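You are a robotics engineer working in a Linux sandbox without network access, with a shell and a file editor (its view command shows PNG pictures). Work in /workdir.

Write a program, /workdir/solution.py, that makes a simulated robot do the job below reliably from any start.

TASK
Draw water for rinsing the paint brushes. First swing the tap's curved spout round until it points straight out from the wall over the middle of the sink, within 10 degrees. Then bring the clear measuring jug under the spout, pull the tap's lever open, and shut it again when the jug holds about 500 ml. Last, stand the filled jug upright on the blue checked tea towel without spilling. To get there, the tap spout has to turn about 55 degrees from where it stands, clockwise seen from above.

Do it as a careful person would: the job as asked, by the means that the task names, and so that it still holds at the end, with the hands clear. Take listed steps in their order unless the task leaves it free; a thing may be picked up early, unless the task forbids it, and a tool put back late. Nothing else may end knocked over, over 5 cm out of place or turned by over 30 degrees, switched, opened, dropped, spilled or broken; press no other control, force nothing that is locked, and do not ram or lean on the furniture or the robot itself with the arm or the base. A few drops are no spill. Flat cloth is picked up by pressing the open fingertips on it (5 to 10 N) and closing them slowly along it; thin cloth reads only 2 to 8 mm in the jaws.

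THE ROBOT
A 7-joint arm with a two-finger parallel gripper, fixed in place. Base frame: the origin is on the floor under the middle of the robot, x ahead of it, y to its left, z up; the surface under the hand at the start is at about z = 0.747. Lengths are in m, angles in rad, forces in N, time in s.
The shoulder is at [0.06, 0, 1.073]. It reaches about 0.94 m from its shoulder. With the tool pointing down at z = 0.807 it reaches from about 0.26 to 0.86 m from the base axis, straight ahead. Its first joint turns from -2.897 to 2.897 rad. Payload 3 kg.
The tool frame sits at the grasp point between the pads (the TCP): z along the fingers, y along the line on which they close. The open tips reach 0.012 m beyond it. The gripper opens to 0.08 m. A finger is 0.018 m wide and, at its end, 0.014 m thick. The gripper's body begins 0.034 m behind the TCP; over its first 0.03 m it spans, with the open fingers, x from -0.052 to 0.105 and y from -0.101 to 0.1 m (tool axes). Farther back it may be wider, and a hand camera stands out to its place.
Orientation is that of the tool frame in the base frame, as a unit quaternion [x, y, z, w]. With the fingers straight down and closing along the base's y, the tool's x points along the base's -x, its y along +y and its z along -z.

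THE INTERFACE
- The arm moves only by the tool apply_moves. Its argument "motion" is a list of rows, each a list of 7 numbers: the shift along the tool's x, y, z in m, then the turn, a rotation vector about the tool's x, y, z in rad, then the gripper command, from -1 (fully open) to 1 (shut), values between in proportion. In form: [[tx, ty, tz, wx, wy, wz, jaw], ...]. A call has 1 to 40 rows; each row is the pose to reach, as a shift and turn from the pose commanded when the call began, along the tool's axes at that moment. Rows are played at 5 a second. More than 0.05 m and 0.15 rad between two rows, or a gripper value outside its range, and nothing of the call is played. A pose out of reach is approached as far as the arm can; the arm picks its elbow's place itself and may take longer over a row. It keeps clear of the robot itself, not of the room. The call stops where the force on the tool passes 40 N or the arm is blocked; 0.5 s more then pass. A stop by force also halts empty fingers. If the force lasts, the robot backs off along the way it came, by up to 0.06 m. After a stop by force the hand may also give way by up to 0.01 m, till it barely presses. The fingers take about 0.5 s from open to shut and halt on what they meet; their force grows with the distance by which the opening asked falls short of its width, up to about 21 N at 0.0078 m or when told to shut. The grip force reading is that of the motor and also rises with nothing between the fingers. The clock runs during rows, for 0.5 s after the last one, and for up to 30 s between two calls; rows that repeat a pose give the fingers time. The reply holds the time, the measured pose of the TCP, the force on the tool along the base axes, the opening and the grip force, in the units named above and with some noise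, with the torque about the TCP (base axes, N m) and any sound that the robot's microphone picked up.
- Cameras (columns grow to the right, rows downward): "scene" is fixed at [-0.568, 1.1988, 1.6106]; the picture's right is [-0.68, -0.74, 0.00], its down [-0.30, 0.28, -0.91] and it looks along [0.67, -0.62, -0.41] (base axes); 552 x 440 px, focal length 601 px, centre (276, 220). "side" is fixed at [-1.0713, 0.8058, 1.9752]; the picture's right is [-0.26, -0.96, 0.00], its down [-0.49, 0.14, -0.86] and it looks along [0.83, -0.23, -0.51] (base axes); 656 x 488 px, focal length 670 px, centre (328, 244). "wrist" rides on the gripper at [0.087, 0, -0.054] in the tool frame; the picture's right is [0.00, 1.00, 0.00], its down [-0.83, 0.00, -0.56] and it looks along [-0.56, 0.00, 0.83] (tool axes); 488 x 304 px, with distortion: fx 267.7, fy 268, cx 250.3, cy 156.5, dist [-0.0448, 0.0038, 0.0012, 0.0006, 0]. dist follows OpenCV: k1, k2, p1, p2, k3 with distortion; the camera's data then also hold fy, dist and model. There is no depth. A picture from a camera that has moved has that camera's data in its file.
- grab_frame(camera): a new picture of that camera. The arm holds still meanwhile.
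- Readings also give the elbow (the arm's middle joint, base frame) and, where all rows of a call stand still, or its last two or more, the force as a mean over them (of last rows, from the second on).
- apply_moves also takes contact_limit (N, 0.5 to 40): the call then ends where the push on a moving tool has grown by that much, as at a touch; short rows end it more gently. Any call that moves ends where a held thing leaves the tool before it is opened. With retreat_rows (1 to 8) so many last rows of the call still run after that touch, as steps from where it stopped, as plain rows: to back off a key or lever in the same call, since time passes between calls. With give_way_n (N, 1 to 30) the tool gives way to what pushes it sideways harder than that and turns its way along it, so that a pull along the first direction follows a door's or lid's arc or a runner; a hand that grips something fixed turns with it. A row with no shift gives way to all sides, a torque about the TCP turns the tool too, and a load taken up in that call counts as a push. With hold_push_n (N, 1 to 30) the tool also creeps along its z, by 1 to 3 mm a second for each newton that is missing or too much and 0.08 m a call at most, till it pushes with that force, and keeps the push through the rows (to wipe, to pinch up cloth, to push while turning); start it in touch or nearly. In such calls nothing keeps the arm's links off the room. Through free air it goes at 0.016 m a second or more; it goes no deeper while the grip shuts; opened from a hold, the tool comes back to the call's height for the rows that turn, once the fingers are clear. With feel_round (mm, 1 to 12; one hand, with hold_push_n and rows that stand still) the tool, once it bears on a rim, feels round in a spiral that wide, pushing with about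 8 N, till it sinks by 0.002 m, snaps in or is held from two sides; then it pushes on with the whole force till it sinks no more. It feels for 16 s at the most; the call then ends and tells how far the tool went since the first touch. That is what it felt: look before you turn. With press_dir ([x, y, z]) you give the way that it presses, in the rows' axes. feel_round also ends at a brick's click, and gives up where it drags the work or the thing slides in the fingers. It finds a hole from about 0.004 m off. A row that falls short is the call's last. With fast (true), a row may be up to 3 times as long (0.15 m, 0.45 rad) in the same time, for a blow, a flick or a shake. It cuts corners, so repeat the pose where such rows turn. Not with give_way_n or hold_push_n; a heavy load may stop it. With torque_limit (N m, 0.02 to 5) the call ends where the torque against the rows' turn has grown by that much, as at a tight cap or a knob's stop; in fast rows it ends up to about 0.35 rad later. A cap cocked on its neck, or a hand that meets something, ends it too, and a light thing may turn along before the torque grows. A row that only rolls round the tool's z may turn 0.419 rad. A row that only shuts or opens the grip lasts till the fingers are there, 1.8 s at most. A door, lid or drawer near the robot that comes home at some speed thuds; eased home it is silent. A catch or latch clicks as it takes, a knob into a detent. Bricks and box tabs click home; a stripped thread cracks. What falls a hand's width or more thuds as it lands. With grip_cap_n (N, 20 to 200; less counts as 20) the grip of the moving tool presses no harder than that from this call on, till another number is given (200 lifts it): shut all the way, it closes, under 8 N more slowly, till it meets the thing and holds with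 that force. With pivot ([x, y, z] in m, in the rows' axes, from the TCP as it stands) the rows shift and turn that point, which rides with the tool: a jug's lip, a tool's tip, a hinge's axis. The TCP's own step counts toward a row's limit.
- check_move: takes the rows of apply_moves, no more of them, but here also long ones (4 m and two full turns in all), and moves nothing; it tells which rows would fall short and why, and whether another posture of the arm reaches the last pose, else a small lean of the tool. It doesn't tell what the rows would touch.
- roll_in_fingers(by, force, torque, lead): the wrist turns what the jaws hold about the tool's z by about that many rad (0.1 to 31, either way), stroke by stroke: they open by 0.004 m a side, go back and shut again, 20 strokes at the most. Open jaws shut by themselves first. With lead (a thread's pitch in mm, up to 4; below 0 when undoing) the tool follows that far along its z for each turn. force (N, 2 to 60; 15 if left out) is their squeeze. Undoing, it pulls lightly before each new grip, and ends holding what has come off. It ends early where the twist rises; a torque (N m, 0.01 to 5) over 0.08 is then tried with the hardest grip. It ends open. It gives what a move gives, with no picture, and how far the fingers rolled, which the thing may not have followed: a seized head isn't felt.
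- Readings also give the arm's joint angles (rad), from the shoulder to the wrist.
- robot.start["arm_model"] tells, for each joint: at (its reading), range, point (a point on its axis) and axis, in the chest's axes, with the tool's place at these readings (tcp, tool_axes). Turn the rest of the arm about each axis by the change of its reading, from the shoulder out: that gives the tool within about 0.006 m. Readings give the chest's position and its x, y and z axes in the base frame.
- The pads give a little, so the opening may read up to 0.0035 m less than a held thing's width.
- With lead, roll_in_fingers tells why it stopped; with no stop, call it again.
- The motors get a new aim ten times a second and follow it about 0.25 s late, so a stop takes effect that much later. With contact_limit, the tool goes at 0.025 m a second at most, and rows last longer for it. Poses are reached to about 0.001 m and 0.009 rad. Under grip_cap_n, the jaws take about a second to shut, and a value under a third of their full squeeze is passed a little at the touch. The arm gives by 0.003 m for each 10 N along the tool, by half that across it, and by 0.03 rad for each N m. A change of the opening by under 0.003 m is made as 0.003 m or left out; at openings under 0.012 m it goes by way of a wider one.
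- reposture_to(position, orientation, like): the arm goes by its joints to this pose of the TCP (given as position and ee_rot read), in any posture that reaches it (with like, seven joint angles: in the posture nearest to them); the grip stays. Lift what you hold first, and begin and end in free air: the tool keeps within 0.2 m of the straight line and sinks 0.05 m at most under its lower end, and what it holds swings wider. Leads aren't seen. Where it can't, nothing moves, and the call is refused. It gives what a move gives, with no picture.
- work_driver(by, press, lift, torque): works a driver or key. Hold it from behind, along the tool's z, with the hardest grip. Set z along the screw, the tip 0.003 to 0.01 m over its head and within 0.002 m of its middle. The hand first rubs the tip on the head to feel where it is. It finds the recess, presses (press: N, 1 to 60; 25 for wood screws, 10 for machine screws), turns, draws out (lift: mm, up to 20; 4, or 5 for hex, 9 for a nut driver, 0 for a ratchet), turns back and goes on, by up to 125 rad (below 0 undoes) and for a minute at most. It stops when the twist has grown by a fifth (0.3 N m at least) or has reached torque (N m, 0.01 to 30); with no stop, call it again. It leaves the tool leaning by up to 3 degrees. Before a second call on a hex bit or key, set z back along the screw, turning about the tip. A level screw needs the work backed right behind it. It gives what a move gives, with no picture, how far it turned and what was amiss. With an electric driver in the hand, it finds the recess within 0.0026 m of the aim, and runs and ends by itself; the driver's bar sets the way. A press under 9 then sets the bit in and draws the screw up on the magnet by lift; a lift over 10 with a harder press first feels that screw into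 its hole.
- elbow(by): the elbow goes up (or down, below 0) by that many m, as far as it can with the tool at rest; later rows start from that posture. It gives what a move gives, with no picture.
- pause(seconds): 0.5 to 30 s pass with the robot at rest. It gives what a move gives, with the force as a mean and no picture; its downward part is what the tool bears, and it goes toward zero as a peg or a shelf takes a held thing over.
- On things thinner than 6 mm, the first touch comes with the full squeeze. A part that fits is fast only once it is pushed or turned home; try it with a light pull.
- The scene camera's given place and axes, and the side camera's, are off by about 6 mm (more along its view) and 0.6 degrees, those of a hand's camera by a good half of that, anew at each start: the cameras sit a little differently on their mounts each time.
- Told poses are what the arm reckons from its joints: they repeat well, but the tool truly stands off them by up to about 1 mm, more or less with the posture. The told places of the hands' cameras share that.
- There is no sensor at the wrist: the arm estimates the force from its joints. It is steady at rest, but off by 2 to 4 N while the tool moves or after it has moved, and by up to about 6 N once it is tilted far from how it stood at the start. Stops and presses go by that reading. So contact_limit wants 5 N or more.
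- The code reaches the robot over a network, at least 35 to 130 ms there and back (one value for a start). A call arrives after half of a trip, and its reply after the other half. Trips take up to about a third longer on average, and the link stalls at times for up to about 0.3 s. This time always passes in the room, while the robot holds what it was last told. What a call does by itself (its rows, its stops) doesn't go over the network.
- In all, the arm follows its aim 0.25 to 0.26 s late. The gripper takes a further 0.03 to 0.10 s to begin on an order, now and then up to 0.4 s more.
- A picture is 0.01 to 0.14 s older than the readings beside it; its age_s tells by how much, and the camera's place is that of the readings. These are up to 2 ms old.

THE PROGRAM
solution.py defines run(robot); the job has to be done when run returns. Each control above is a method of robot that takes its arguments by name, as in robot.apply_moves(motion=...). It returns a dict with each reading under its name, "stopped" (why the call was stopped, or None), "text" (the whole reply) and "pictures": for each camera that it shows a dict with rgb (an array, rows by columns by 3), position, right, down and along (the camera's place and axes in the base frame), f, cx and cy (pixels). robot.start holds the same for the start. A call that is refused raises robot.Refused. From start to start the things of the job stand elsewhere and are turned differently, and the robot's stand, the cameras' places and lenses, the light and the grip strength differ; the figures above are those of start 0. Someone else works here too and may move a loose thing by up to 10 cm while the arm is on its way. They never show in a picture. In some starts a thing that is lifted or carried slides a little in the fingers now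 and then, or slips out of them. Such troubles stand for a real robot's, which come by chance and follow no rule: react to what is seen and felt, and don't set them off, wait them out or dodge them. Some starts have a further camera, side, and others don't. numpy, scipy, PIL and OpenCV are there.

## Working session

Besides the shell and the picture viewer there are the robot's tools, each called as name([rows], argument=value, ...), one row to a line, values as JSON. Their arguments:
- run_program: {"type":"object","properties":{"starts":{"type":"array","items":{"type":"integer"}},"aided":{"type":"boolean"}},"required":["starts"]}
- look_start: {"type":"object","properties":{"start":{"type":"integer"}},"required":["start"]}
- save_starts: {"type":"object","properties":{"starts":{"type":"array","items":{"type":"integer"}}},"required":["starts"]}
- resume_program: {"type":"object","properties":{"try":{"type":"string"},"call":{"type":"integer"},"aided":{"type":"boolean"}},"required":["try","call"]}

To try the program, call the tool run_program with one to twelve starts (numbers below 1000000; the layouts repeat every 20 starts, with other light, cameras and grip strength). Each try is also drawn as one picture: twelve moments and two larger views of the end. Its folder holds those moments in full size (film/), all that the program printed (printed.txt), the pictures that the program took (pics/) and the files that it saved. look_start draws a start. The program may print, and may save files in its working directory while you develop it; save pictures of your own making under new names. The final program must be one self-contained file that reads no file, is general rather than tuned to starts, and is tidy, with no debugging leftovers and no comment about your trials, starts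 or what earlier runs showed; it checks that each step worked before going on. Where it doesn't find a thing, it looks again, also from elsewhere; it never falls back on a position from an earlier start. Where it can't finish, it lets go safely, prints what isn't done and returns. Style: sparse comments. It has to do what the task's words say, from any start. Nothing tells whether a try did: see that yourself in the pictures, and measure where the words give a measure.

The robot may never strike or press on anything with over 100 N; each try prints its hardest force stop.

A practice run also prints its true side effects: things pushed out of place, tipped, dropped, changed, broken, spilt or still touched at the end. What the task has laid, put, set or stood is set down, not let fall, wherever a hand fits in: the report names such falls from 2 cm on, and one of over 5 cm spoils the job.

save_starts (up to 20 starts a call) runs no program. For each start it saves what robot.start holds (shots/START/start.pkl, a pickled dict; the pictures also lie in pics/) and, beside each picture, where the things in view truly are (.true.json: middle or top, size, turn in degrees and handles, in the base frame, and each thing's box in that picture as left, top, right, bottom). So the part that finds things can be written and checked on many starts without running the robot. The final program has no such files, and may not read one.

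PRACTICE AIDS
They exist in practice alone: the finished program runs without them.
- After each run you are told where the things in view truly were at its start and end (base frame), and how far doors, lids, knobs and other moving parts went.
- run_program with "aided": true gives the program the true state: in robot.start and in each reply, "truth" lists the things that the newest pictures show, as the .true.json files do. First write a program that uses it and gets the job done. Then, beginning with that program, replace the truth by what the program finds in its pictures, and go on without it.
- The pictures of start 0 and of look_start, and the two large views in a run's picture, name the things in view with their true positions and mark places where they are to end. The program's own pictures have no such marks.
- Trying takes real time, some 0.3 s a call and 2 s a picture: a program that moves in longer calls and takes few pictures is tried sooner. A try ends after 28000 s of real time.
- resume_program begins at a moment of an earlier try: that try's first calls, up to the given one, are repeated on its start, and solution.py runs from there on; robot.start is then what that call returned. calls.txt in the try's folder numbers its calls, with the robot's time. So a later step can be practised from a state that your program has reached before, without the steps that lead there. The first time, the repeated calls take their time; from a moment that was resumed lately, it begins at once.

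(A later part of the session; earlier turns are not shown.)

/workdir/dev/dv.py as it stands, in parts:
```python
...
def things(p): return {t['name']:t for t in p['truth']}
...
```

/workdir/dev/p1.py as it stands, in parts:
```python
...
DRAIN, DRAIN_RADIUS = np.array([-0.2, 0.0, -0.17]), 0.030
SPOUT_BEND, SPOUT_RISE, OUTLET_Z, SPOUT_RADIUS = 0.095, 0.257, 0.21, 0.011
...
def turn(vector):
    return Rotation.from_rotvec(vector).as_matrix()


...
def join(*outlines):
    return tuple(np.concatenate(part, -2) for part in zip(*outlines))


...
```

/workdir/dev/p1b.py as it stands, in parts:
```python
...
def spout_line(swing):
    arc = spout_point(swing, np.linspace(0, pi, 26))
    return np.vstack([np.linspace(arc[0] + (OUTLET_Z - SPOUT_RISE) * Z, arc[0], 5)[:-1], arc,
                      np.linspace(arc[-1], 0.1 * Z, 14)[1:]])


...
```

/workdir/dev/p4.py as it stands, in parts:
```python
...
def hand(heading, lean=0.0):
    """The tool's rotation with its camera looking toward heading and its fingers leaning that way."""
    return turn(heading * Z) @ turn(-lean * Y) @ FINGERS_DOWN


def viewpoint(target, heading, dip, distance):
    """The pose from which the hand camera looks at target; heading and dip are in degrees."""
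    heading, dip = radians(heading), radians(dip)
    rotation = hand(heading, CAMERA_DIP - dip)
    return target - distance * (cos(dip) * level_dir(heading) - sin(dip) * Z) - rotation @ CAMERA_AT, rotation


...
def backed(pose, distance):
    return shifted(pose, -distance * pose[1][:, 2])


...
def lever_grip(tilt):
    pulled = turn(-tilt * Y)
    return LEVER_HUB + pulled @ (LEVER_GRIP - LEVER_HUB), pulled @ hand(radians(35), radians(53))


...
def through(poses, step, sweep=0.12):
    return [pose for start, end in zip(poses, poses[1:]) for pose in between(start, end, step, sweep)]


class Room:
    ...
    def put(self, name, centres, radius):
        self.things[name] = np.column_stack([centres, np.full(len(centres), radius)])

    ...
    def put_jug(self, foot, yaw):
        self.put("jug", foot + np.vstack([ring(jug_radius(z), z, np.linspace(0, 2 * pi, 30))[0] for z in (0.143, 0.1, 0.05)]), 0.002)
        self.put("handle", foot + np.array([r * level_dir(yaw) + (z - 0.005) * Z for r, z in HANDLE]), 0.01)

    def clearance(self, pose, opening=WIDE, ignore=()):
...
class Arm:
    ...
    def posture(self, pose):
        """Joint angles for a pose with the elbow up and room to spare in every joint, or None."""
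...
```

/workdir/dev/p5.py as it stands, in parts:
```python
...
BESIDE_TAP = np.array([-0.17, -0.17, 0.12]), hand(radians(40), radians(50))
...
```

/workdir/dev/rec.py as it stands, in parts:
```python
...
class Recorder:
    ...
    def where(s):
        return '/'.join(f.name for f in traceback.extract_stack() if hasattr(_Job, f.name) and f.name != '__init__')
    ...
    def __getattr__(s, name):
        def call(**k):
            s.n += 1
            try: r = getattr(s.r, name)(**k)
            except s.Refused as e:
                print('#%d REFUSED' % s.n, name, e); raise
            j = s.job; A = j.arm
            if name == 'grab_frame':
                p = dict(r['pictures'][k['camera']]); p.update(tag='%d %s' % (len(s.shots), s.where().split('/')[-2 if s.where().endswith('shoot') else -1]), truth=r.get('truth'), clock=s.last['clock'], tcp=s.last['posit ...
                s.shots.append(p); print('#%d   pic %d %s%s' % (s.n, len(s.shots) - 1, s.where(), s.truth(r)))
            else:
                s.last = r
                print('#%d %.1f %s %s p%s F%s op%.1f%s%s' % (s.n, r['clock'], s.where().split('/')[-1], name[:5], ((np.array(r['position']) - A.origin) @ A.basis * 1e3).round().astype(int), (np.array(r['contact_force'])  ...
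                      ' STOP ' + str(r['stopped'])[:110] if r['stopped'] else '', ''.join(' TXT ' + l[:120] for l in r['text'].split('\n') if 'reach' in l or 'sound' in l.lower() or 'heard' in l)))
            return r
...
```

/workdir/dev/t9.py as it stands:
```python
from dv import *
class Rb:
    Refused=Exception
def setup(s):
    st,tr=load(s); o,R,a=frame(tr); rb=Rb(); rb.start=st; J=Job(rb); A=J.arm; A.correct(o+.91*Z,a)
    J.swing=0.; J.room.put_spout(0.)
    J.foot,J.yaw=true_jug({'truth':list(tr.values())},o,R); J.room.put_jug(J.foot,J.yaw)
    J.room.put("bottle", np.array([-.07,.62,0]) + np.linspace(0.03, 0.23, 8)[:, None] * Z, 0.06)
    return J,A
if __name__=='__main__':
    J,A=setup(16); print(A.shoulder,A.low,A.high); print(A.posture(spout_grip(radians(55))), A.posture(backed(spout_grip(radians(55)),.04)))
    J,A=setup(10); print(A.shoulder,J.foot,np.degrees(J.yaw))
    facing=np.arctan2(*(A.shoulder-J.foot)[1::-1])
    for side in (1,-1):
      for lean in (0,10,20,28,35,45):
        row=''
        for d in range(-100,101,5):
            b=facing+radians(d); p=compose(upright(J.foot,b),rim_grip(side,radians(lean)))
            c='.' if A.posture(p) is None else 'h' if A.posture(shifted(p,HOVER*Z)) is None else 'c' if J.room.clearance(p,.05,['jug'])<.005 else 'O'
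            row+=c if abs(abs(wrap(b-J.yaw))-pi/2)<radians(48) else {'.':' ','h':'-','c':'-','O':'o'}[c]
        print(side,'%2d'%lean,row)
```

run_program(starts=[0], aided=true)

```text
start 0: the program ran to its end; ended at 158 s after 109 calls; force stops 0; side effects: none; picture: runs/010_start0/film.png
truly, at the start (base frame, m): tap spout middle [0.67, 0.438, 1.182], turned to 55.0 degrees (shut 0.0, open 60.0); measuring jug middle [0.344, 0.711, 0.982], turned 119.0 degrees; tea towel middle [0.021, 0.655, 0.913], its own corners [[0.22, 0.692, 0.911], [0.215, 0.694, 0.913], [0.211, 0.689, 0.914], [0.208, 0.686, 0.916]], 26% lying open
truly, at the end (base frame, m): tap spout middle [0.599, 0.462, 1.182], turned to -2.3 degrees (shut 0.0, open 60.0); measuring jug middle [0.028, 0.689, 0.986], turned 145.0 degrees; tea towel middle [0.021, 0.655, 0.913], its own corners [[0.22, 0.692, 0.911], [0.215, 0.694, 0.913], [0.211, 0.689, 0.914], [0.208, 0.686, 0.916]], 26% lying open; spray bottle trigger middle [0.194, 0.878, 1.135], turned to -0.0 degrees (shut 0.0, open 20.0); spray bottle middle [0.168, 0.904, 1.045], turned 135.0 degrees
truly, parts that move: tap spout turns from 0 (shut) to 60 (open) degrees: 55 at the start, -2.3 to 55.1 on the way, -2.3 at the end; tap lever turns from 0 (shut) to 40 (open) degrees: -0 at the start, -0 to 12.1 on the way, -0 at the end; spray bottle trigger turns from 0 (shut) to 20 (open) degrees: -0 at the start, -0 to -0 on the way, -0 at the end
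   1    2] F[-1  2 -1] op50.0
#91 130.9 take_jug apply p[-257    1  -53] F[-1  2  1] op50.0
#92 132.8 take_jug apply p[-257    0  -53] F[-1  1  1] op3.8
#93 133.6 carry apply p[-259    1  -34] F[ 0  4 -6] op4.0
#94   pic 32 bring_jug/carry/check_hold JUG [-201   -1 -157] yaw 54 tilt 2 spout -2.3 lever -0.0 towel [-350  548]
      = find_held_jug (array([-203.4,    2.2, -155.8]), 'tilt', array([2. , 0.9]), 0.28)
      = find_towel (array([-253.,   -2.,    4.]), 0.0)
#95 135.6 carry apply p[-282   30    7] F[-1  1 -6] op4.0
#96   pic 33 bring_jug/carry/check_hold JUG [-225   28 -114] yaw 54 tilt 1 spout -2.3 lever -0.0 towel [-350  548]
      = find_held_jug (array([-216.4,   67.7, -114.9]), 'tilt', array([ -4.9, -18.7]), 0.22)
      = find_towel (array([-253.,   -2.,    4.]), 0.0)
#97 138.7 carry apply p[-313   90  153] F[-1  3 -6] op4.0
#98   pic 34 bring_jug/carry/check_hold JUG [-254   88   31] yaw 54 tilt 2 spout -2.3 lever -0.0 towel [-350  548]
      = find_held_jug (array([-256.8,   91.2,   30.8]), 'tilt', array([1.6, 1. ]), 0.18)
      = find_towel (array([-253.,   -2.,    4.]), 0.0)
#99 141.9 carry apply p[-318  250  152] F[ 0  3 -6] op4.0
#100   pic 35 bring_jug/carry/check_hold JUG [-259  247   30] yaw 54 tilt 2 spout -2.3 lever -0.0 towel [-350  548]
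      = find_held_jug (array([-261.4,  252.2,   32.3]), 'tilt', array([1.4, 0. ]), 0.26)
      = find_towel (array([-464.1,  478.2,    4. ]), 0.034)
#101 146.1 carry apply p[-361  512  157] F[ 0  2 -6] op4.0
#102   pic 36 bring_jug/carry/check_hold JUG [-318  549   36] yaw 101 tilt 1 spout -2.3 towel [-350  548]
      = find_held_jug (array([-327. ,  553.3,   37. ]), 'tilt', array([1.4, 1.2]), 0.25)
      = find_towel (array([-450.4,  509.4,    4. ]), 0.068)
#103 147.7 set_down apply p[-361  512  156] F[ 0  2 -6] op4.0
#104 150.9 set_down apply p[-361  512  122] F[ 1  3 -5] op3.8 STOP stopped in row 13: the force on the tool changed by as much as was asked; the commanded pose now lies on the r
#105 152.5 let_go apply p[-361  512  122] F[1 3 1] op44.6
#106 153.9 let_go apply p[-361  512  176] F[0 2 0] op44.6
#107 154.8 let_go apply p[-361  512  176] F[0 2 0] op79.7
#108 157.6 go_and_shoot repos p[-379  493  267] F[-1  2  0] op79.7
#109   pic 37 bring_jug/locate_jug/view/go_and_shoot JUG [-318  550    3] yaw 100 tilt 0 spout -2.3 towel [-350  548]
      = find_jug (array([-321.7,  556.4,    0. ]), 0.4)
      = find_handle 98
      = fit_jug [-322.7  555.     1.8]
Done.
FRAME ERR [ 4.9 -2.9  2.4] 0.22
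```

```bash
cd /workdir/dev; sed -n '30,175p' ../runs/010_start0/printed.txt | grep -v find_towel | cut -c1-170 | sed 's/bring_jug\///; s/ towel \[-350  548\]//'
```

```text
#19 29.8 go_and_shoot repos p[-321  402  374] F[ 1  2 -1] op79.9
#20   pic 7 locate_jug/survey/view/go_and_shoot JUG [-87 342   0] yaw 74 tilt 0 spout 0.5
      = find_jug (array([-91., 346.,   0.]), 0.66)
      = find_handle 74
      = fit_jug [-88.9 346.3  -2.1]
      = find_bottle [-91. 588.   0.]
#21 31.7 go_and_shoot repos p[-166  313  261] F[1 2 2] op79.9
#22   pic 8 locate_jug/view/go_and_shoot JUG [-87 342   0] yaw 74 tilt 0 spout 0.5 lever -0.0
      = find_jug (array([-90.9, 345.3,   0. ]), 0.59)
      = find_handle 74
      = fit_jug [-90.4 345.9  -0.7]
#23 35.7 take_jug repos p[-143  324  182] F[1 1 0] op79.9
#24   pic 9 take_jug JUG [-87 342   0] yaw 74 tilt 0 spout 0.5 lever -0.0
      = find_jug (array([-91.4, 346.9,   0. ]), 0.4)
      = find_handle 74
      = fit_jug [-91.3 346.8  -0.6]
#25 37.4 take_jug apply p[-144  325  173] F[-1  2  1] op50.0
#26 40.2 take_jug apply p[-144  325  117] F[0 1 1] op50.0
#27 42.1 take_jug apply p[-144  326  117] F[0 1 1] op3.8
#28 43.1 carry apply p[-145  325  152] F[ 0  1 -1] op3.8
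#29   pic 10 carry/check_hold JUG [-89 343  34] yaw 75 tilt 0 spout 0.5 lever -0.0
      = find_held_jug (array([-92.2, 349. ,  35.1]), 'tilt', array([-0.4, -0.8]), 0.25)
#30 45.0 carry apply p[-183  325  153] F[ 0  2 -1] op3.8
#31   pic 11 carry/check_hold JUG [-127  343   35] yaw 75 tilt 0 spout 0.5 lever -0.0
      = find_held_jug (array([-130.7,  349.6,   33.6]), 'tilt', array([-0.9, -0.1]), 0.26)
#32 48.0 carry apply p[-317  250  153] F[ 1  1 -1] op3.8
#33   pic 12 carry/check_hold JUG [-257  248   36] yaw 53 tilt 0 spout 0.5 lever -0.0
      = find_held_jug (array([-259.8,  251.5,   35.3]), 'tilt', array([-0.5, -0.1]), 0.26)
#34 51.1 carry apply p[-312   90  153] F[-1  3 -1] op3.8
#35   pic 13 carry/check_hold JUG [-253   87   35] yaw 52 tilt 0 spout 0.5 lever -0.0
      = find_held_jug (array([-256.4,   90. ,   33.6]), 'tilt', array([0.5, 0.3]), 0.25)
#36 54.1 carry apply p[-282   30    8] F[-1  2 -1] op3.8
#37   pic 14 carry/check_hold JUG [-223   27 -110] yaw 52 tilt 0 spout 0.5 lever -0.0
      = find_held_jug (array([-225.7,   30.3, -110.9]), 'tilt', array([0.3, 0. ]), 0.32)
#38 56.0 carry apply p[-257    0  -32] F[-1  1  0] op3.8
#39   pic 15 carry/check_hold JUG [-199   -2 -150] yaw 52 tilt 0 spout 0.5 lever -0.0
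      = find_held_jug (array([-200.9,    0.5, -151. ]), 'tilt', array([ 0.1, -0. ]), 0.35)
#40 57.6 set_down apply p[-257    0  -32] F[-1  1 -1] op3.8
#41 59.9 set_down apply p[-257    0  -53] F[-1  1  2] op3.8 STOP stopped in row 9: the force on the tool changed by as much as was asked; the commanded pose now lies on t
#42 61.5 let_go apply p[-257    0  -53] F[0 1 1] op44.6
#43 62.8 let_go apply p[-258    0    2] F[0 3 0] op44.6
#44 63.8 let_go apply p[-258    0    2] F[0 3 1] op79.6
#45 66.9 go_and_shoot repos p[-315   11   75] F[0 3 1] op79.6
#46   pic 16 locate_jug/view/go_and_shoot JUG [-199   -2 -170] yaw 52 tilt 0 spout 0.5 lever -0.0
      = find_jug (array([-196.7,   -1.3, -173. ]), 0.65)
      = find_handle 52
      = fit_jug [-199.2   -0.1 -171.3]
#47 70.0 fill repos p[-275  -75   22] F[-1  3  2] op79.6
#48   pic 17 fill JUG [-199   -2 -170] yaw 52 tilt 0 spout 0.5 lever -0.0
      = find_jug (array([-200.2,    0.9, -170. ]), 0.54)
      = find_handle 52
      = fit_jug [-199.7    1.3 -170.6]
#49 74.0 open_lever apply p[-33 -88 168] F[0 5 4] op39.6
#50 76.6 open_lever apply p[  0 -66 138] F[-2  4  6] op39.6
#51 78.3 open_lever apply p[ -2 -61 138] F[-10  11   4] op11.9
#52 81.1 open_lever apply p[-21 -61 136] F[-11  11   7] op11.9
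#53 82.6 open_lever apply p[-21 -61 136] F[-3  4  6] op39.8
#54 83.6 open_lever apply p[-49 -84 154] F[-2  4  5] op39.8
#55 86.3 fill apply p[-275  -75   22] F[ 1  3 -1] op79.7
#56   pic 18 fill/read_volume JUG [-199   -2 -170] yaw 52 tilt 0 spout -2.3 lever 12.1
      = find_level 24.8
#57 87.5 fill pause p[-275  -76   22] F[1 3 0] op79.7
#58   pic 19 fill/read_volume JUG [-199   -2 -170] yaw 52 tilt 0 spout -2.3 lever 12.1
      = find_level 26.8
#59 88.6 fill pause p[-275  -76   22] F[1 3 0] op79.7
#60   pic 20 fill/read_volume JUG [-199   -2 -170] yaw 52 tilt 0 spout -2.3 lever 12.1
      = find_level 29.2
flow 88.6 198.9320754633643 15.3 107.0
#61 89.7 fill pause p[-275  -76   22] F[0 3 0] op79.7
#62   pic 21 fill/read_volume JUG [-199   -2 -170] yaw 52 tilt 0 spout -2.3 lever 12.1
      = find_level 32.5
flow 89.7 224.58975738410302 17.8 104.0
#63 90.8 fill pause p[-275  -76   22] F[0 3 0] op79.7
#64   pic 22 fill/read_volume JUG [-199   -2 -170] yaw 52 tilt 0 spout -2.3 lever 12.1
      = find_level 35.8
flow 90.8 250.47739286722916 19.9 102.2
#65 92.0 fill pause p[-275  -76   22] F[1 3 0] op79.7
#66   pic 23 fill/read_volume JUG [-199   -2 -170] yaw 52 tilt 0 spout -2.3 lever 12.1
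      = find_level 38.2
flow 92.0 270.5480802810315 20.0 102.2
#67 93.1 fill pause p[-275  -76   22] F[0 3 0] op79.7
#68   pic 24 fill/read_volume JUG [-199   -2 -170] yaw 52 tilt 0 spout -2.3 lever 12.1
      = find_level 40.2
flow 93.1 286.703349438062 19.2 102.8
#69 94.2 fill pause p[-275  -76   22] F[0 3 0] op79.7
#70   pic 25 fill/read_volume JUG [-199   -2 -170] yaw 52 tilt 0 spout -2.3 lever 12.1
      = find_level 42.7
flow 94.2 307.0212271489746 18.6 103.2
#71 95.3 fill pause p[-275  -76   22] F[0 3 0] op79.7
#72   pic 26 fill/read_volume JUG [-199   -2 -170] yaw 52 tilt 0 spout -2.3 lever 12.1
      = find_level 46.2
flow 95.3 335.69816973344695 19.1 102.8
#73 96.4 fill pause p[-275  -76   22] F[0 3 0] op79.7
#74   pic 27 fill/read_volume JUG [-199   -2 -170] yaw 52 tilt 0 spout -2.3 lever 12.1
      = find_level 48.8
flow 96.4 356.34798790000514 19.3 102.7
#75 97.6 fill pause p[-275  -76   22] F[0 3 0] op79.7
#76 100.3 shut_lever apply p[-45 -76 131] F[-1  4  2] op0.0
#77 103.3 shut_lever pause p[-45 -75 131] F[-1  4  3] op0.0
#78 106.4 shut_lever apply p[-21 -76 135] F[-4  3  4] op0.0 STOP stopped in row 13: the force on the tool changed by as much as was asked; the commanded pose now lies on 
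#79 107.6 shut_lever apply p[-21 -76 134] F[-1  3  3] op0.0 STOP stopped in row 3: the force on the tool changed by as much as was asked; the commanded pose now lies on t
#80 108.6 shut_lever apply p[-60 -76 134] F[0 4 3] op0.0
#81 111.3 fill apply p[-275  -75   22] F[0 3 3] op79.9
#82 114.9 fill pause p[-275  -75   22] F[0 3 3] op79.9
#83   pic 28 fill/read_volume JUG [-199   -2 -170] yaw 52 tilt 0 spout -2.3 lever -0.0
      = find_level 69.0
volume 528.7788596904785
#84 118.5 fill pause p[-275  -75   22] F[0 3 3] op79.9
#85   pic 29 fill/read_volume JUG [-199   -2 -170] yaw 52 tilt 0 spout -2.3 lever -0.0
      = find_level 69.0
volume 528.7788596904785
#86 121.5 go_and_shoot repos p[-316   12   75] F[-1  1  0] op79.9
#87   pic 30 locate_jug/view/go_and_shoot JUG [-199   -2 -170] yaw 52 tilt 0 spout -2.3 lever -0.0
      = find_jug (array([-199.7,    0.3, -170. ]), 0.61)
      = find_handle 52
      = fit_jug [-200.4    0.5 -170.2]
#88 125.7 take_jug repos p[-258    1   12] F[-1  3  0] op79.9
#89   pic 31 take_jug JUG [-199   -2 -170] yaw 52 tilt 0 spout -2.3 lever -0.0
      = find_jug (array([-201.4,    0.5, -170. ]), 0.54)
      = find_handle 52
      = fit_jug [-200.6    0.8 -171. ]
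#90 128.1 take_jug apply p[-258    1    2] F[-1  2 -1] op50.0
#91 130.9 take_jug apply p[-257    1  -53] F[-1  2  1] op50.0
#92 132.8 take_jug apply p[-257    0  -53] F[-1  1  1] op3.8
#93 133.6 carry apply p[-259    1  -34] F[ 0  4 -6] op4.0
#94   pic 32 carry/check_hold JUG [-201   -1 -157] yaw 54 tilt 2 spout -2.3 lever -0.0
      = find_held_jug (array([-203.4,    2.2, -155.8]), 'tilt', array([2. , 0.9]), 0.28)
#95 135.6 carry apply p[-282   30    7] F[-1  1 -6] op4.0
#96   pic 33 carry/check_hold JUG [-225   28 -114] yaw 54 tilt 1 spout -2.3 lever -0.0
      = find_held_jug (array([-216.4,   67.7, -114.9]), 'tilt', array([ -4.9, -18.7]), 0.22)
#97 138.7 carry apply p[-313   90  153] F[-1  3 -6] op4.0
#98   pic 34 carry/check_hold JUG [-254   88   31] yaw 54 tilt 2 spout -2.3 lever -0.0
      = find_held_jug (array([-256.8,   91.2,   30.8]), 'tilt', array([1.6, 1. ]), 0.18)
#99 141.9 carry apply p[-318  250  152] F[ 0  3 -6] op4.0
#100   pic 35 carry/check_hold JUG [-259  247   30] yaw 54 tilt 2 spout -2.3 lever -0.0
      = find_held_jug (array([-261.4,  252.2,   32.3]), 'tilt', array([1.4, 0. ]), 0.26)
```

```bash
cd /workdir/dev; cat > t14.py <<'EOF'
from t9 import *
J,A=setup(0); J.room.things.pop('jug'); J.room.things.pop('handle'); J.room.put('spout',spout_line(0.),SPOUT_RADIUS)
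watch=viewpoint(J.filling_place + 0.07 * Z, 45, 34, 0.25)
def wrist(p):
    q=A.posture(p); 
    rot,sh=np.eye(3),np.zeros(3); pts=[]
    for axis,point,joint in zip(A.axes,A.points,turn(A.axes*(q-A.zero)[:,None])):
        pts.append(rot@point+sh); sh,rot=sh+rot@(point-joint@point),rot@joint
    return q,(np.array(pts)-A.origin)@A.basis
for p in through([watch,BESIDE_TAP,backed(lever_grip(0),.05),lever_grip(0)],.04)+[lever_grip(radians(t)) for t in (0,12,20,28)]:
    q,pts=wrist(p); print(p[0].round(3),round(J.room.clearance(p,.04),3),pts[5].round(3),pts[6].round(3),q[4:].round(2))
EOF
python3 t14.py
```

```text
[-0.266 -0.083  0.03 ] 0.049 [-0.383 -0.075  0.222] [-0.296 -0.112  0.122] [ 0.7   0.6  -1.67]
[-0.244 -0.103  0.051] 0.037 [-0.369 -0.101  0.238] [-0.281 -0.137  0.137] [ 0.81  0.67 -1.76]
[-0.223 -0.123  0.071] 0.038 [-0.357 -0.129  0.252] [-0.266 -0.162  0.152] [ 0.91  0.74 -1.83]
[-0.201 -0.142  0.091] 0.046 [-0.345 -0.157  0.263] [-0.251 -0.186  0.166] [ 1.    0.81 -1.88]
[-0.179 -0.162  0.112] 0.056 [-0.334 -0.185  0.273] [-0.235 -0.21   0.179] [ 1.09  0.89 -1.92]
[-0.17 -0.17  0.12] 0.06 [-0.329 -0.196  0.277] [-0.229 -0.219  0.184] [ 1.12  0.92 -1.93]
[-0.158 -0.163  0.124] 0.064 [-0.319 -0.188  0.279] [-0.217 -0.212  0.188] [ 1.13  0.9  -1.91]
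[-0.13  -0.146  0.134] 0.067 [-0.296 -0.17   0.284] [-0.19  -0.194  0.197] [ 1.14  0.87 -1.86]
[-0.101 -0.129  0.144] 0.049 [-0.272 -0.152  0.288] [-0.163 -0.177  0.206] [ 1.15  0.83 -1.8 ]
[-0.073 -0.112  0.154] 0.047 [-0.249 -0.134  0.293] [-0.136 -0.159  0.215] [ 1.15  0.8  -1.74]
[-0.045 -0.095  0.164] 0.049 [-0.225 -0.116  0.296] [-0.109 -0.141  0.225] [ 1.14  0.77 -1.67]
[-0.033 -0.088  0.168] 0.049 [-0.215 -0.109  0.298] [-0.098 -0.134  0.228] [ 1.13  0.76 -1.64]
[-0.016 -0.076  0.153] 0.034 [-0.199 -0.097  0.282] [-0.082 -0.122  0.213] [ 1.14  0.74 -1.64]
[ 0.    -0.065  0.138] 0.015 [-0.183 -0.086  0.267] [-0.065 -0.111  0.198] [ 1.15  0.71 -1.63]
[ 0.    -0.065  0.138] 0.015 [-0.183 -0.086  0.267] [-0.065 -0.111  0.198] [ 1.15  0.71 -1.63]
[-0.018 -0.065  0.136] 0.027 [-0.207 -0.082  0.257] [-0.094 -0.111  0.181] [ 1.52  0.67 -2.05]
[-0.029 -0.065  0.133] 0.037 [-0.222 -0.087  0.247] [-0.111 -0.111  0.167] [ 1.75  0.72 -2.33]
[-0.04  -0.065  0.128] 0.033 [-0.238 -0.096  0.232] [-0.126 -0.111  0.15 ] [ 1.95  0.81 -2.58]
```

View /workdir/runs/010_start0/film.png

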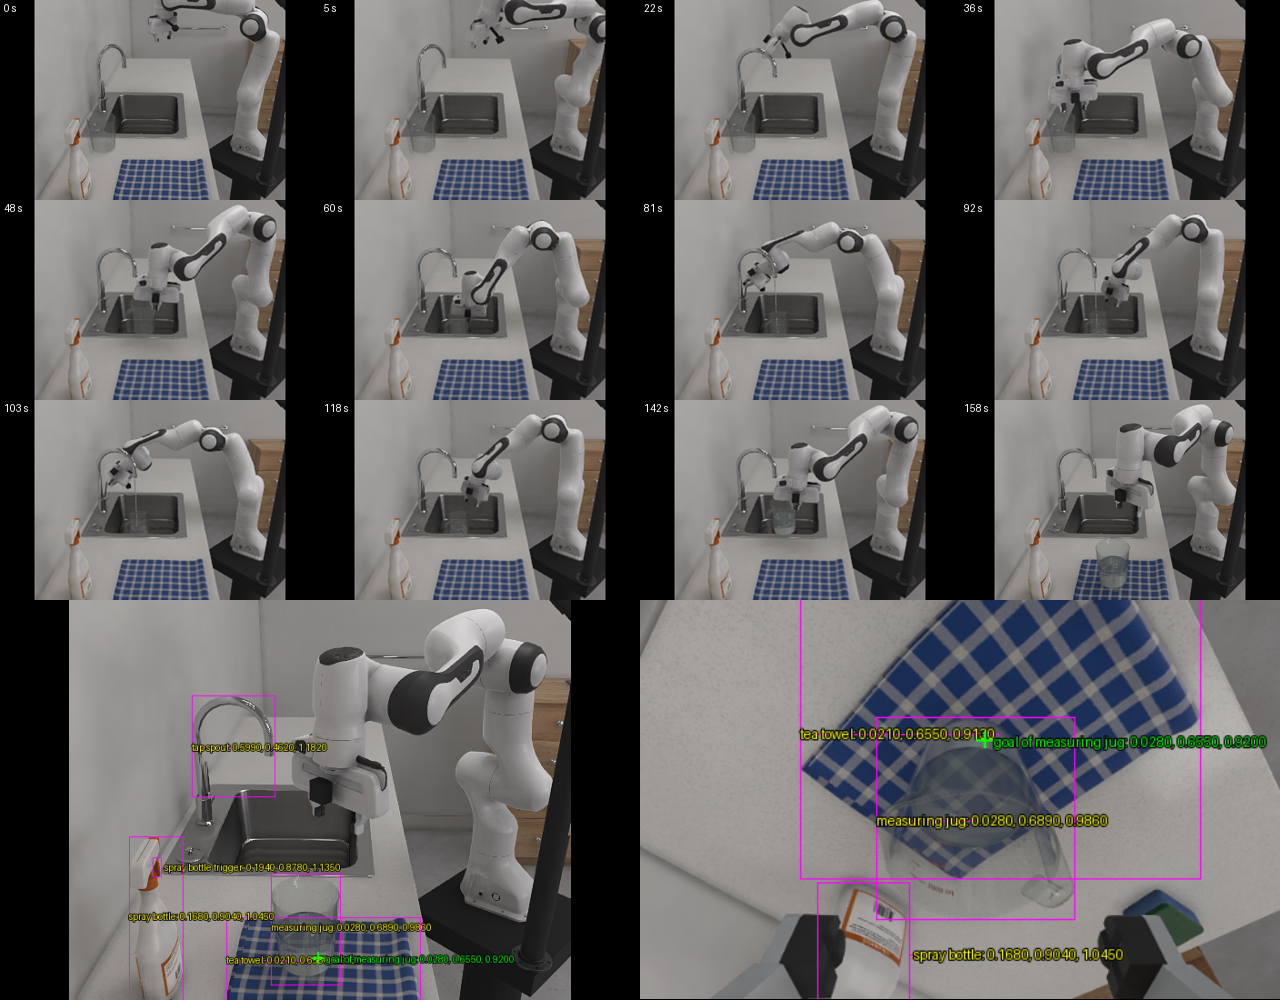

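```bash
cd /workdir; sed -n '47,56p' runs/010_start0/calls.txt | cut -c1-300; ls runs/010_start0 runs/010_start0/film; cat runs/010_start0/pics/$(ls runs/010_start0/pics | grep json | head -3 | tail -1) | head -c 600
```

```text
47 70.0 s reposture_to
48 70.1 s grab_frame
49 74.0 s apply_moves
50 76.6 s apply_moves
51 78.3 s apply_moves
52 81.1 s apply_moves
53 82.6 s apply_moves
54 83.6 s apply_moves
55 86.3 s apply_moves
56 86.4 s grab_frame
runs/010_start0:
calls.txt
film
film.png
pics
printed.txt
shots.pkl
solution.py

runs/010_start0/film:
00_0s.png
01_5s.png
02_22s.png
03_36s.png
04_48s.png
05_60s.png
06_81s.png
07_92s.png
08_103s.png
09_118s.png
10_142s.png
11_158s.png
{"position": [0.4391, 0.1741, 1.3425], "right": [0.0006, 1.0, 0.0012], "down": [0.8261, -0.0011, 0.5636], "along": [0.5636, 0.0007, -0.8261], "f": 267.7, "cx": 250.3, "cy": 156.5, "fy": 268.0, "dist": [-0.0448, 0.0038, 0.0012, 0.0006, 0], "model": "radial", "age_s": 0.1}
```

```bash
cd /workdir/dev; python3 - <<'EOF'
from common import *
ims=[cv2.imread(f'../runs/010_start0/film/{n}.png') for n in ('06_81s','08_103s')]
print(ims[0].shape)
cv2.imwrite('t.png',np.hstack([cv2.resize(i[20:300,20:330],None,fx=2.5,fy=2.5,interpolation=cv2.INTER_CUBIC) for i in ims]))
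EOF
python3 - <<'EOF'
s=open('/workdir/dev/rec.py').read()
s=s.replace("' STOP ' + str(r['stopped'])[:110]","' STOP ' + str(r['stopped'])[:90]").replace("r['opening'] * 1e3,\n","r['opening'] * 1e3,\n").replace("op%.1f%s%s'","op%.1f q%s%s%s'").replace("r['opening'] * 1e3,","r['opening'] * 1e3, np.round(r['joint angles'], 2).tolist() if 'lever' in s.where() else '%.1f' % r['joint angles'][2],")
open('/workdir/dev/rec.py','w').write(s)
EOF
```

```text
(400, 640, 3)
```

View /workdir/dev/t.png

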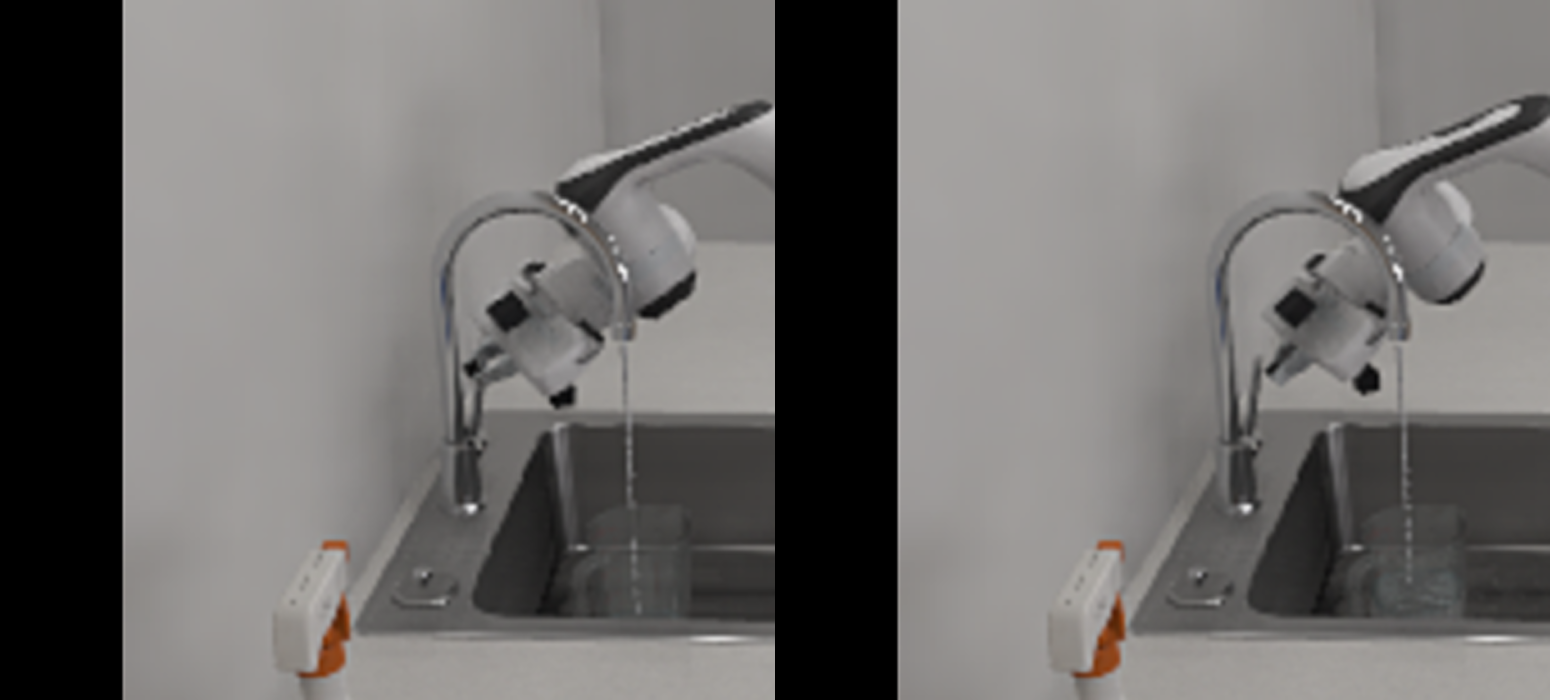

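```bash
cd /workdir/dev; cat > t15.py <<'EOF'
from t9 import *
def links(A,q):
    rot,sh=np.eye(3),np.zeros(3); pts=[];ax=[]
    for axis,point,joint in zip(A.axes,A.points,turn(A.axes*(q-A.zero)[:,None])):
        pts.append(rot@point+sh); ax.append(rot@axis); sh,rot=sh+rot@(point-joint@point),rot@joint
    return (np.array(pts)-A.origin)@A.basis,np.array(ax)@A.basis
def balls(A,q,sg):
    p,a=links(A,q); W=p[5]; 
    B=[(W+sg*t*a[5],.052) for t in (-.02,.02,.07)]+[(W+sg*.085*a[5]-t*a[4],.04) for t in (.05,.1,.15)]+[(W-t*a[4],.065) for t in (.25,.32)]+[((W+p[6])/2,.05)]
    return np.array([b[0] for b in B]),np.array([b[1] for b in B])
if __name__=='__main__':
    J,A=setup(0); q=A.posture(lever_grip(radians(12))); p,a=links(A,q); print(p,a)
    sg=np.sign(a[5][2]); print(sg)
    sp=spout_line(0.); stream=np.linspace([-.19,0,.21],[-.19,0,-.03],15)
    Js=[setup(s) for s in (0,10,16,7)]
    for J,A in Js:
        J.room.things.pop('handle'); J.room.put_jug(DRAIN,1.); J.room.put('spout',np.vstack([sp,stream]),SPOUT_RADIUS); J.room.put('body',np.array([[0,0,.02],[0,0,.05],[0,0,.08],[0,-.03,.052],[0,-.05,.052]]),.02)
    for h in (35,40,45):
      for l in (53,65,75,85):
        for share in (0,.5,1):
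            out=[]
            for t in radians([0,12,28,40]):
                pose=lever_grip(t)[0],turn(-share*t*Y)@hand(radians(h),radians(l)); c1=c2=q6=9
                for J,A in Js:
                    q=A.posture(pose)
                    if q is None: c2=-1; continue
                    C,r=balls(A,q,sg); c2=min(c2,(norm(C[:,None]-np.vstack([sp,stream]),axis=2)-r[:,None]-.011).min()); c1=min(c1,J.room.clearance(pose,.04)); q6=min(q6,q[5])
                out.append('%4.0f %4.0f %.2f'%(c1*1e3,c2*1e3,q6))
            print(h,l,'%.1f'%share,' | '.join(out))
EOF
python3 t15.py
```

```text
[[-0.7856  0.0573  0.1628]
 [-0.7856  0.0573  0.1628]
 [-0.6336  0.0207  0.4374]
 [-0.5638  0.004   0.3965]
 [-0.207  -0.0818  0.2567]
 [-0.207  -0.0818  0.2567]
 [-0.0944 -0.1108  0.1814]] [[ 0.      0.      1.    ]
 [ 0.2338  0.9723  0.    ]
 [ 0.4812 -0.1157  0.8689]
 [ 0.2337  0.9723  0.    ]
 [ 0.8157 -0.196  -0.5443]
 [ 0.5409 -0.0755  0.8377]
 [ 0.7651  0.4579 -0.4527]]
1.0
35 53 0.0   15   -0 0.64 |   27   -0 0.63 |   26    3 0.62 |   18    7 0.61
35 53 0.5   15   -0 0.64 |   27    6 0.61 |   18   25 0.62 |    5   37 0.68
35 53 1.0   15   -0 0.64 |   27   15 0.61 |   12   40 0.75 |    3   48 0.97
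35 65 0.0   16   29 0.70 |   28   32 0.70 |   26   37 0.71 |   18   42 0.71
35 65 0.5   16   29 0.70 |   28   37 0.73 |   19   50 0.82 |    9   53 0.91
35 65 1.0   16   29 0.70 |   28   40 0.77 |   17   55 1.01 |    8   63 1.23
35 75 0.0   17   44 0.80 |   29   48 0.81 |   26   55 0.83 |   18   55 0.85
35 75 0.5   17   44 0.80 |   30   51 0.87 |   22   60 1.00 |   12   64 1.12
35 75 1.0   17   44 0.80 |   30   54 0.95 |   14   66 1.22 |   -2   73 1.43
35 85 0.0   18   52 0.95 |   30   58 0.97 |   25   62 0.99 |   18   63 1.02
35 85 0.5   18   52 0.95 |   27   61 1.05 |   16   68 1.20 |    7   72 1.32
35 85 1.0   18   52 0.95 |   23   65 1.14 |   -2   74 1.41 |  -40   79 1.61
40 53 0.0   11   14 0.74 |   29   14 0.73 |   33   17 0.71 |   23   19 0.70
40 53 0.5   11   14 0.74 |   31   18 0.70 |   23   34 0.69 |   12   46 0.74
40 53 1.0   11   14 0.74 |   31   26 0.69 |   18   48 0.80 |    9   55 0.98
40 65 0.0   18   43 0.79 |   31   45 0.80 |   33   50 0.80 |   23   54 0.80
40 65 0.5   18   43 0.79 |   32   52 0.81 |   25   60 0.88 |   15   63 0.96
40 65 1.0   18   43 0.79 |   32   54 0.85 |   23   65 1.04 |    9   71 1.25
40 75 0.0   20   61 0.89 |   33   64 0.90 |   33   67 0.92 |   23   66 0.93
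40 75 0.5   20   61 0.89 |   33   66 0.95 |   23   71 1.06 |   16   73 1.16
40 75 1.0   20   61 0.89 |   31   68 1.01 |   15   76 1.25 |   -2   82 1.45
40 85 0.0   21   69 1.03 |   32   73 1.04 |   25   74 1.07 |   22   74 1.09
40 85 0.5   21   69 1.03 |   27   76 1.11 |   16   79 1.25 |    7   82 1.36
40 85 1.0   21   69 1.03 |   23   79 1.19 |   -2   85 1.44 |  -28   90 1.62
45 53 0.0    4   24 0.83 |   22   27 0.82 |   39   29 0.81 |   28   31 0.80
45 53 0.5    4   24 0.83 |   27   31 0.78 |   28   43 0.77 |   17   55 0.80
45 53 1.0    4   24 0.83 |   33   36 0.77 |   23   57 0.84 |   15   61 1.00
45 65 0.0   11   55 0.89 |   29   59 0.89 |   39   63 0.89 |   28   66 0.89
45 65 0.5   11   55 0.89 |   33   66 0.90 |   31   71 0.95 |   21   72 1.01
45 65 1.0   11   55 0.89 |   35   68 0.92 |   24   74 1.08 |   10   79 1.26
45 75 0.0   16   78 0.98 |   33   80 0.99 |   35   79 1.00 |   28   78 1.01
45 75 0.5   16   78 0.98 |   36   81 1.03 |   24   81 1.12 |   16   83 1.20
45 75 1.0   16   78 0.98 |   31   83 1.08 |   15   86 1.28 |  -15   91 1.47
45 85 0.0   20   85 1.11 |   32   88 1.12 |   24   85 1.14 |   18   85 1.16
45 85 0.5   20   85 1.11 |   28   90 1.18 |   16   90 1.30 |    7   92 1.40
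45 85 1.0   20   85 1.11 |   23   92 1.24 |   -6   95 1.48 |  -16   99 1.64
```

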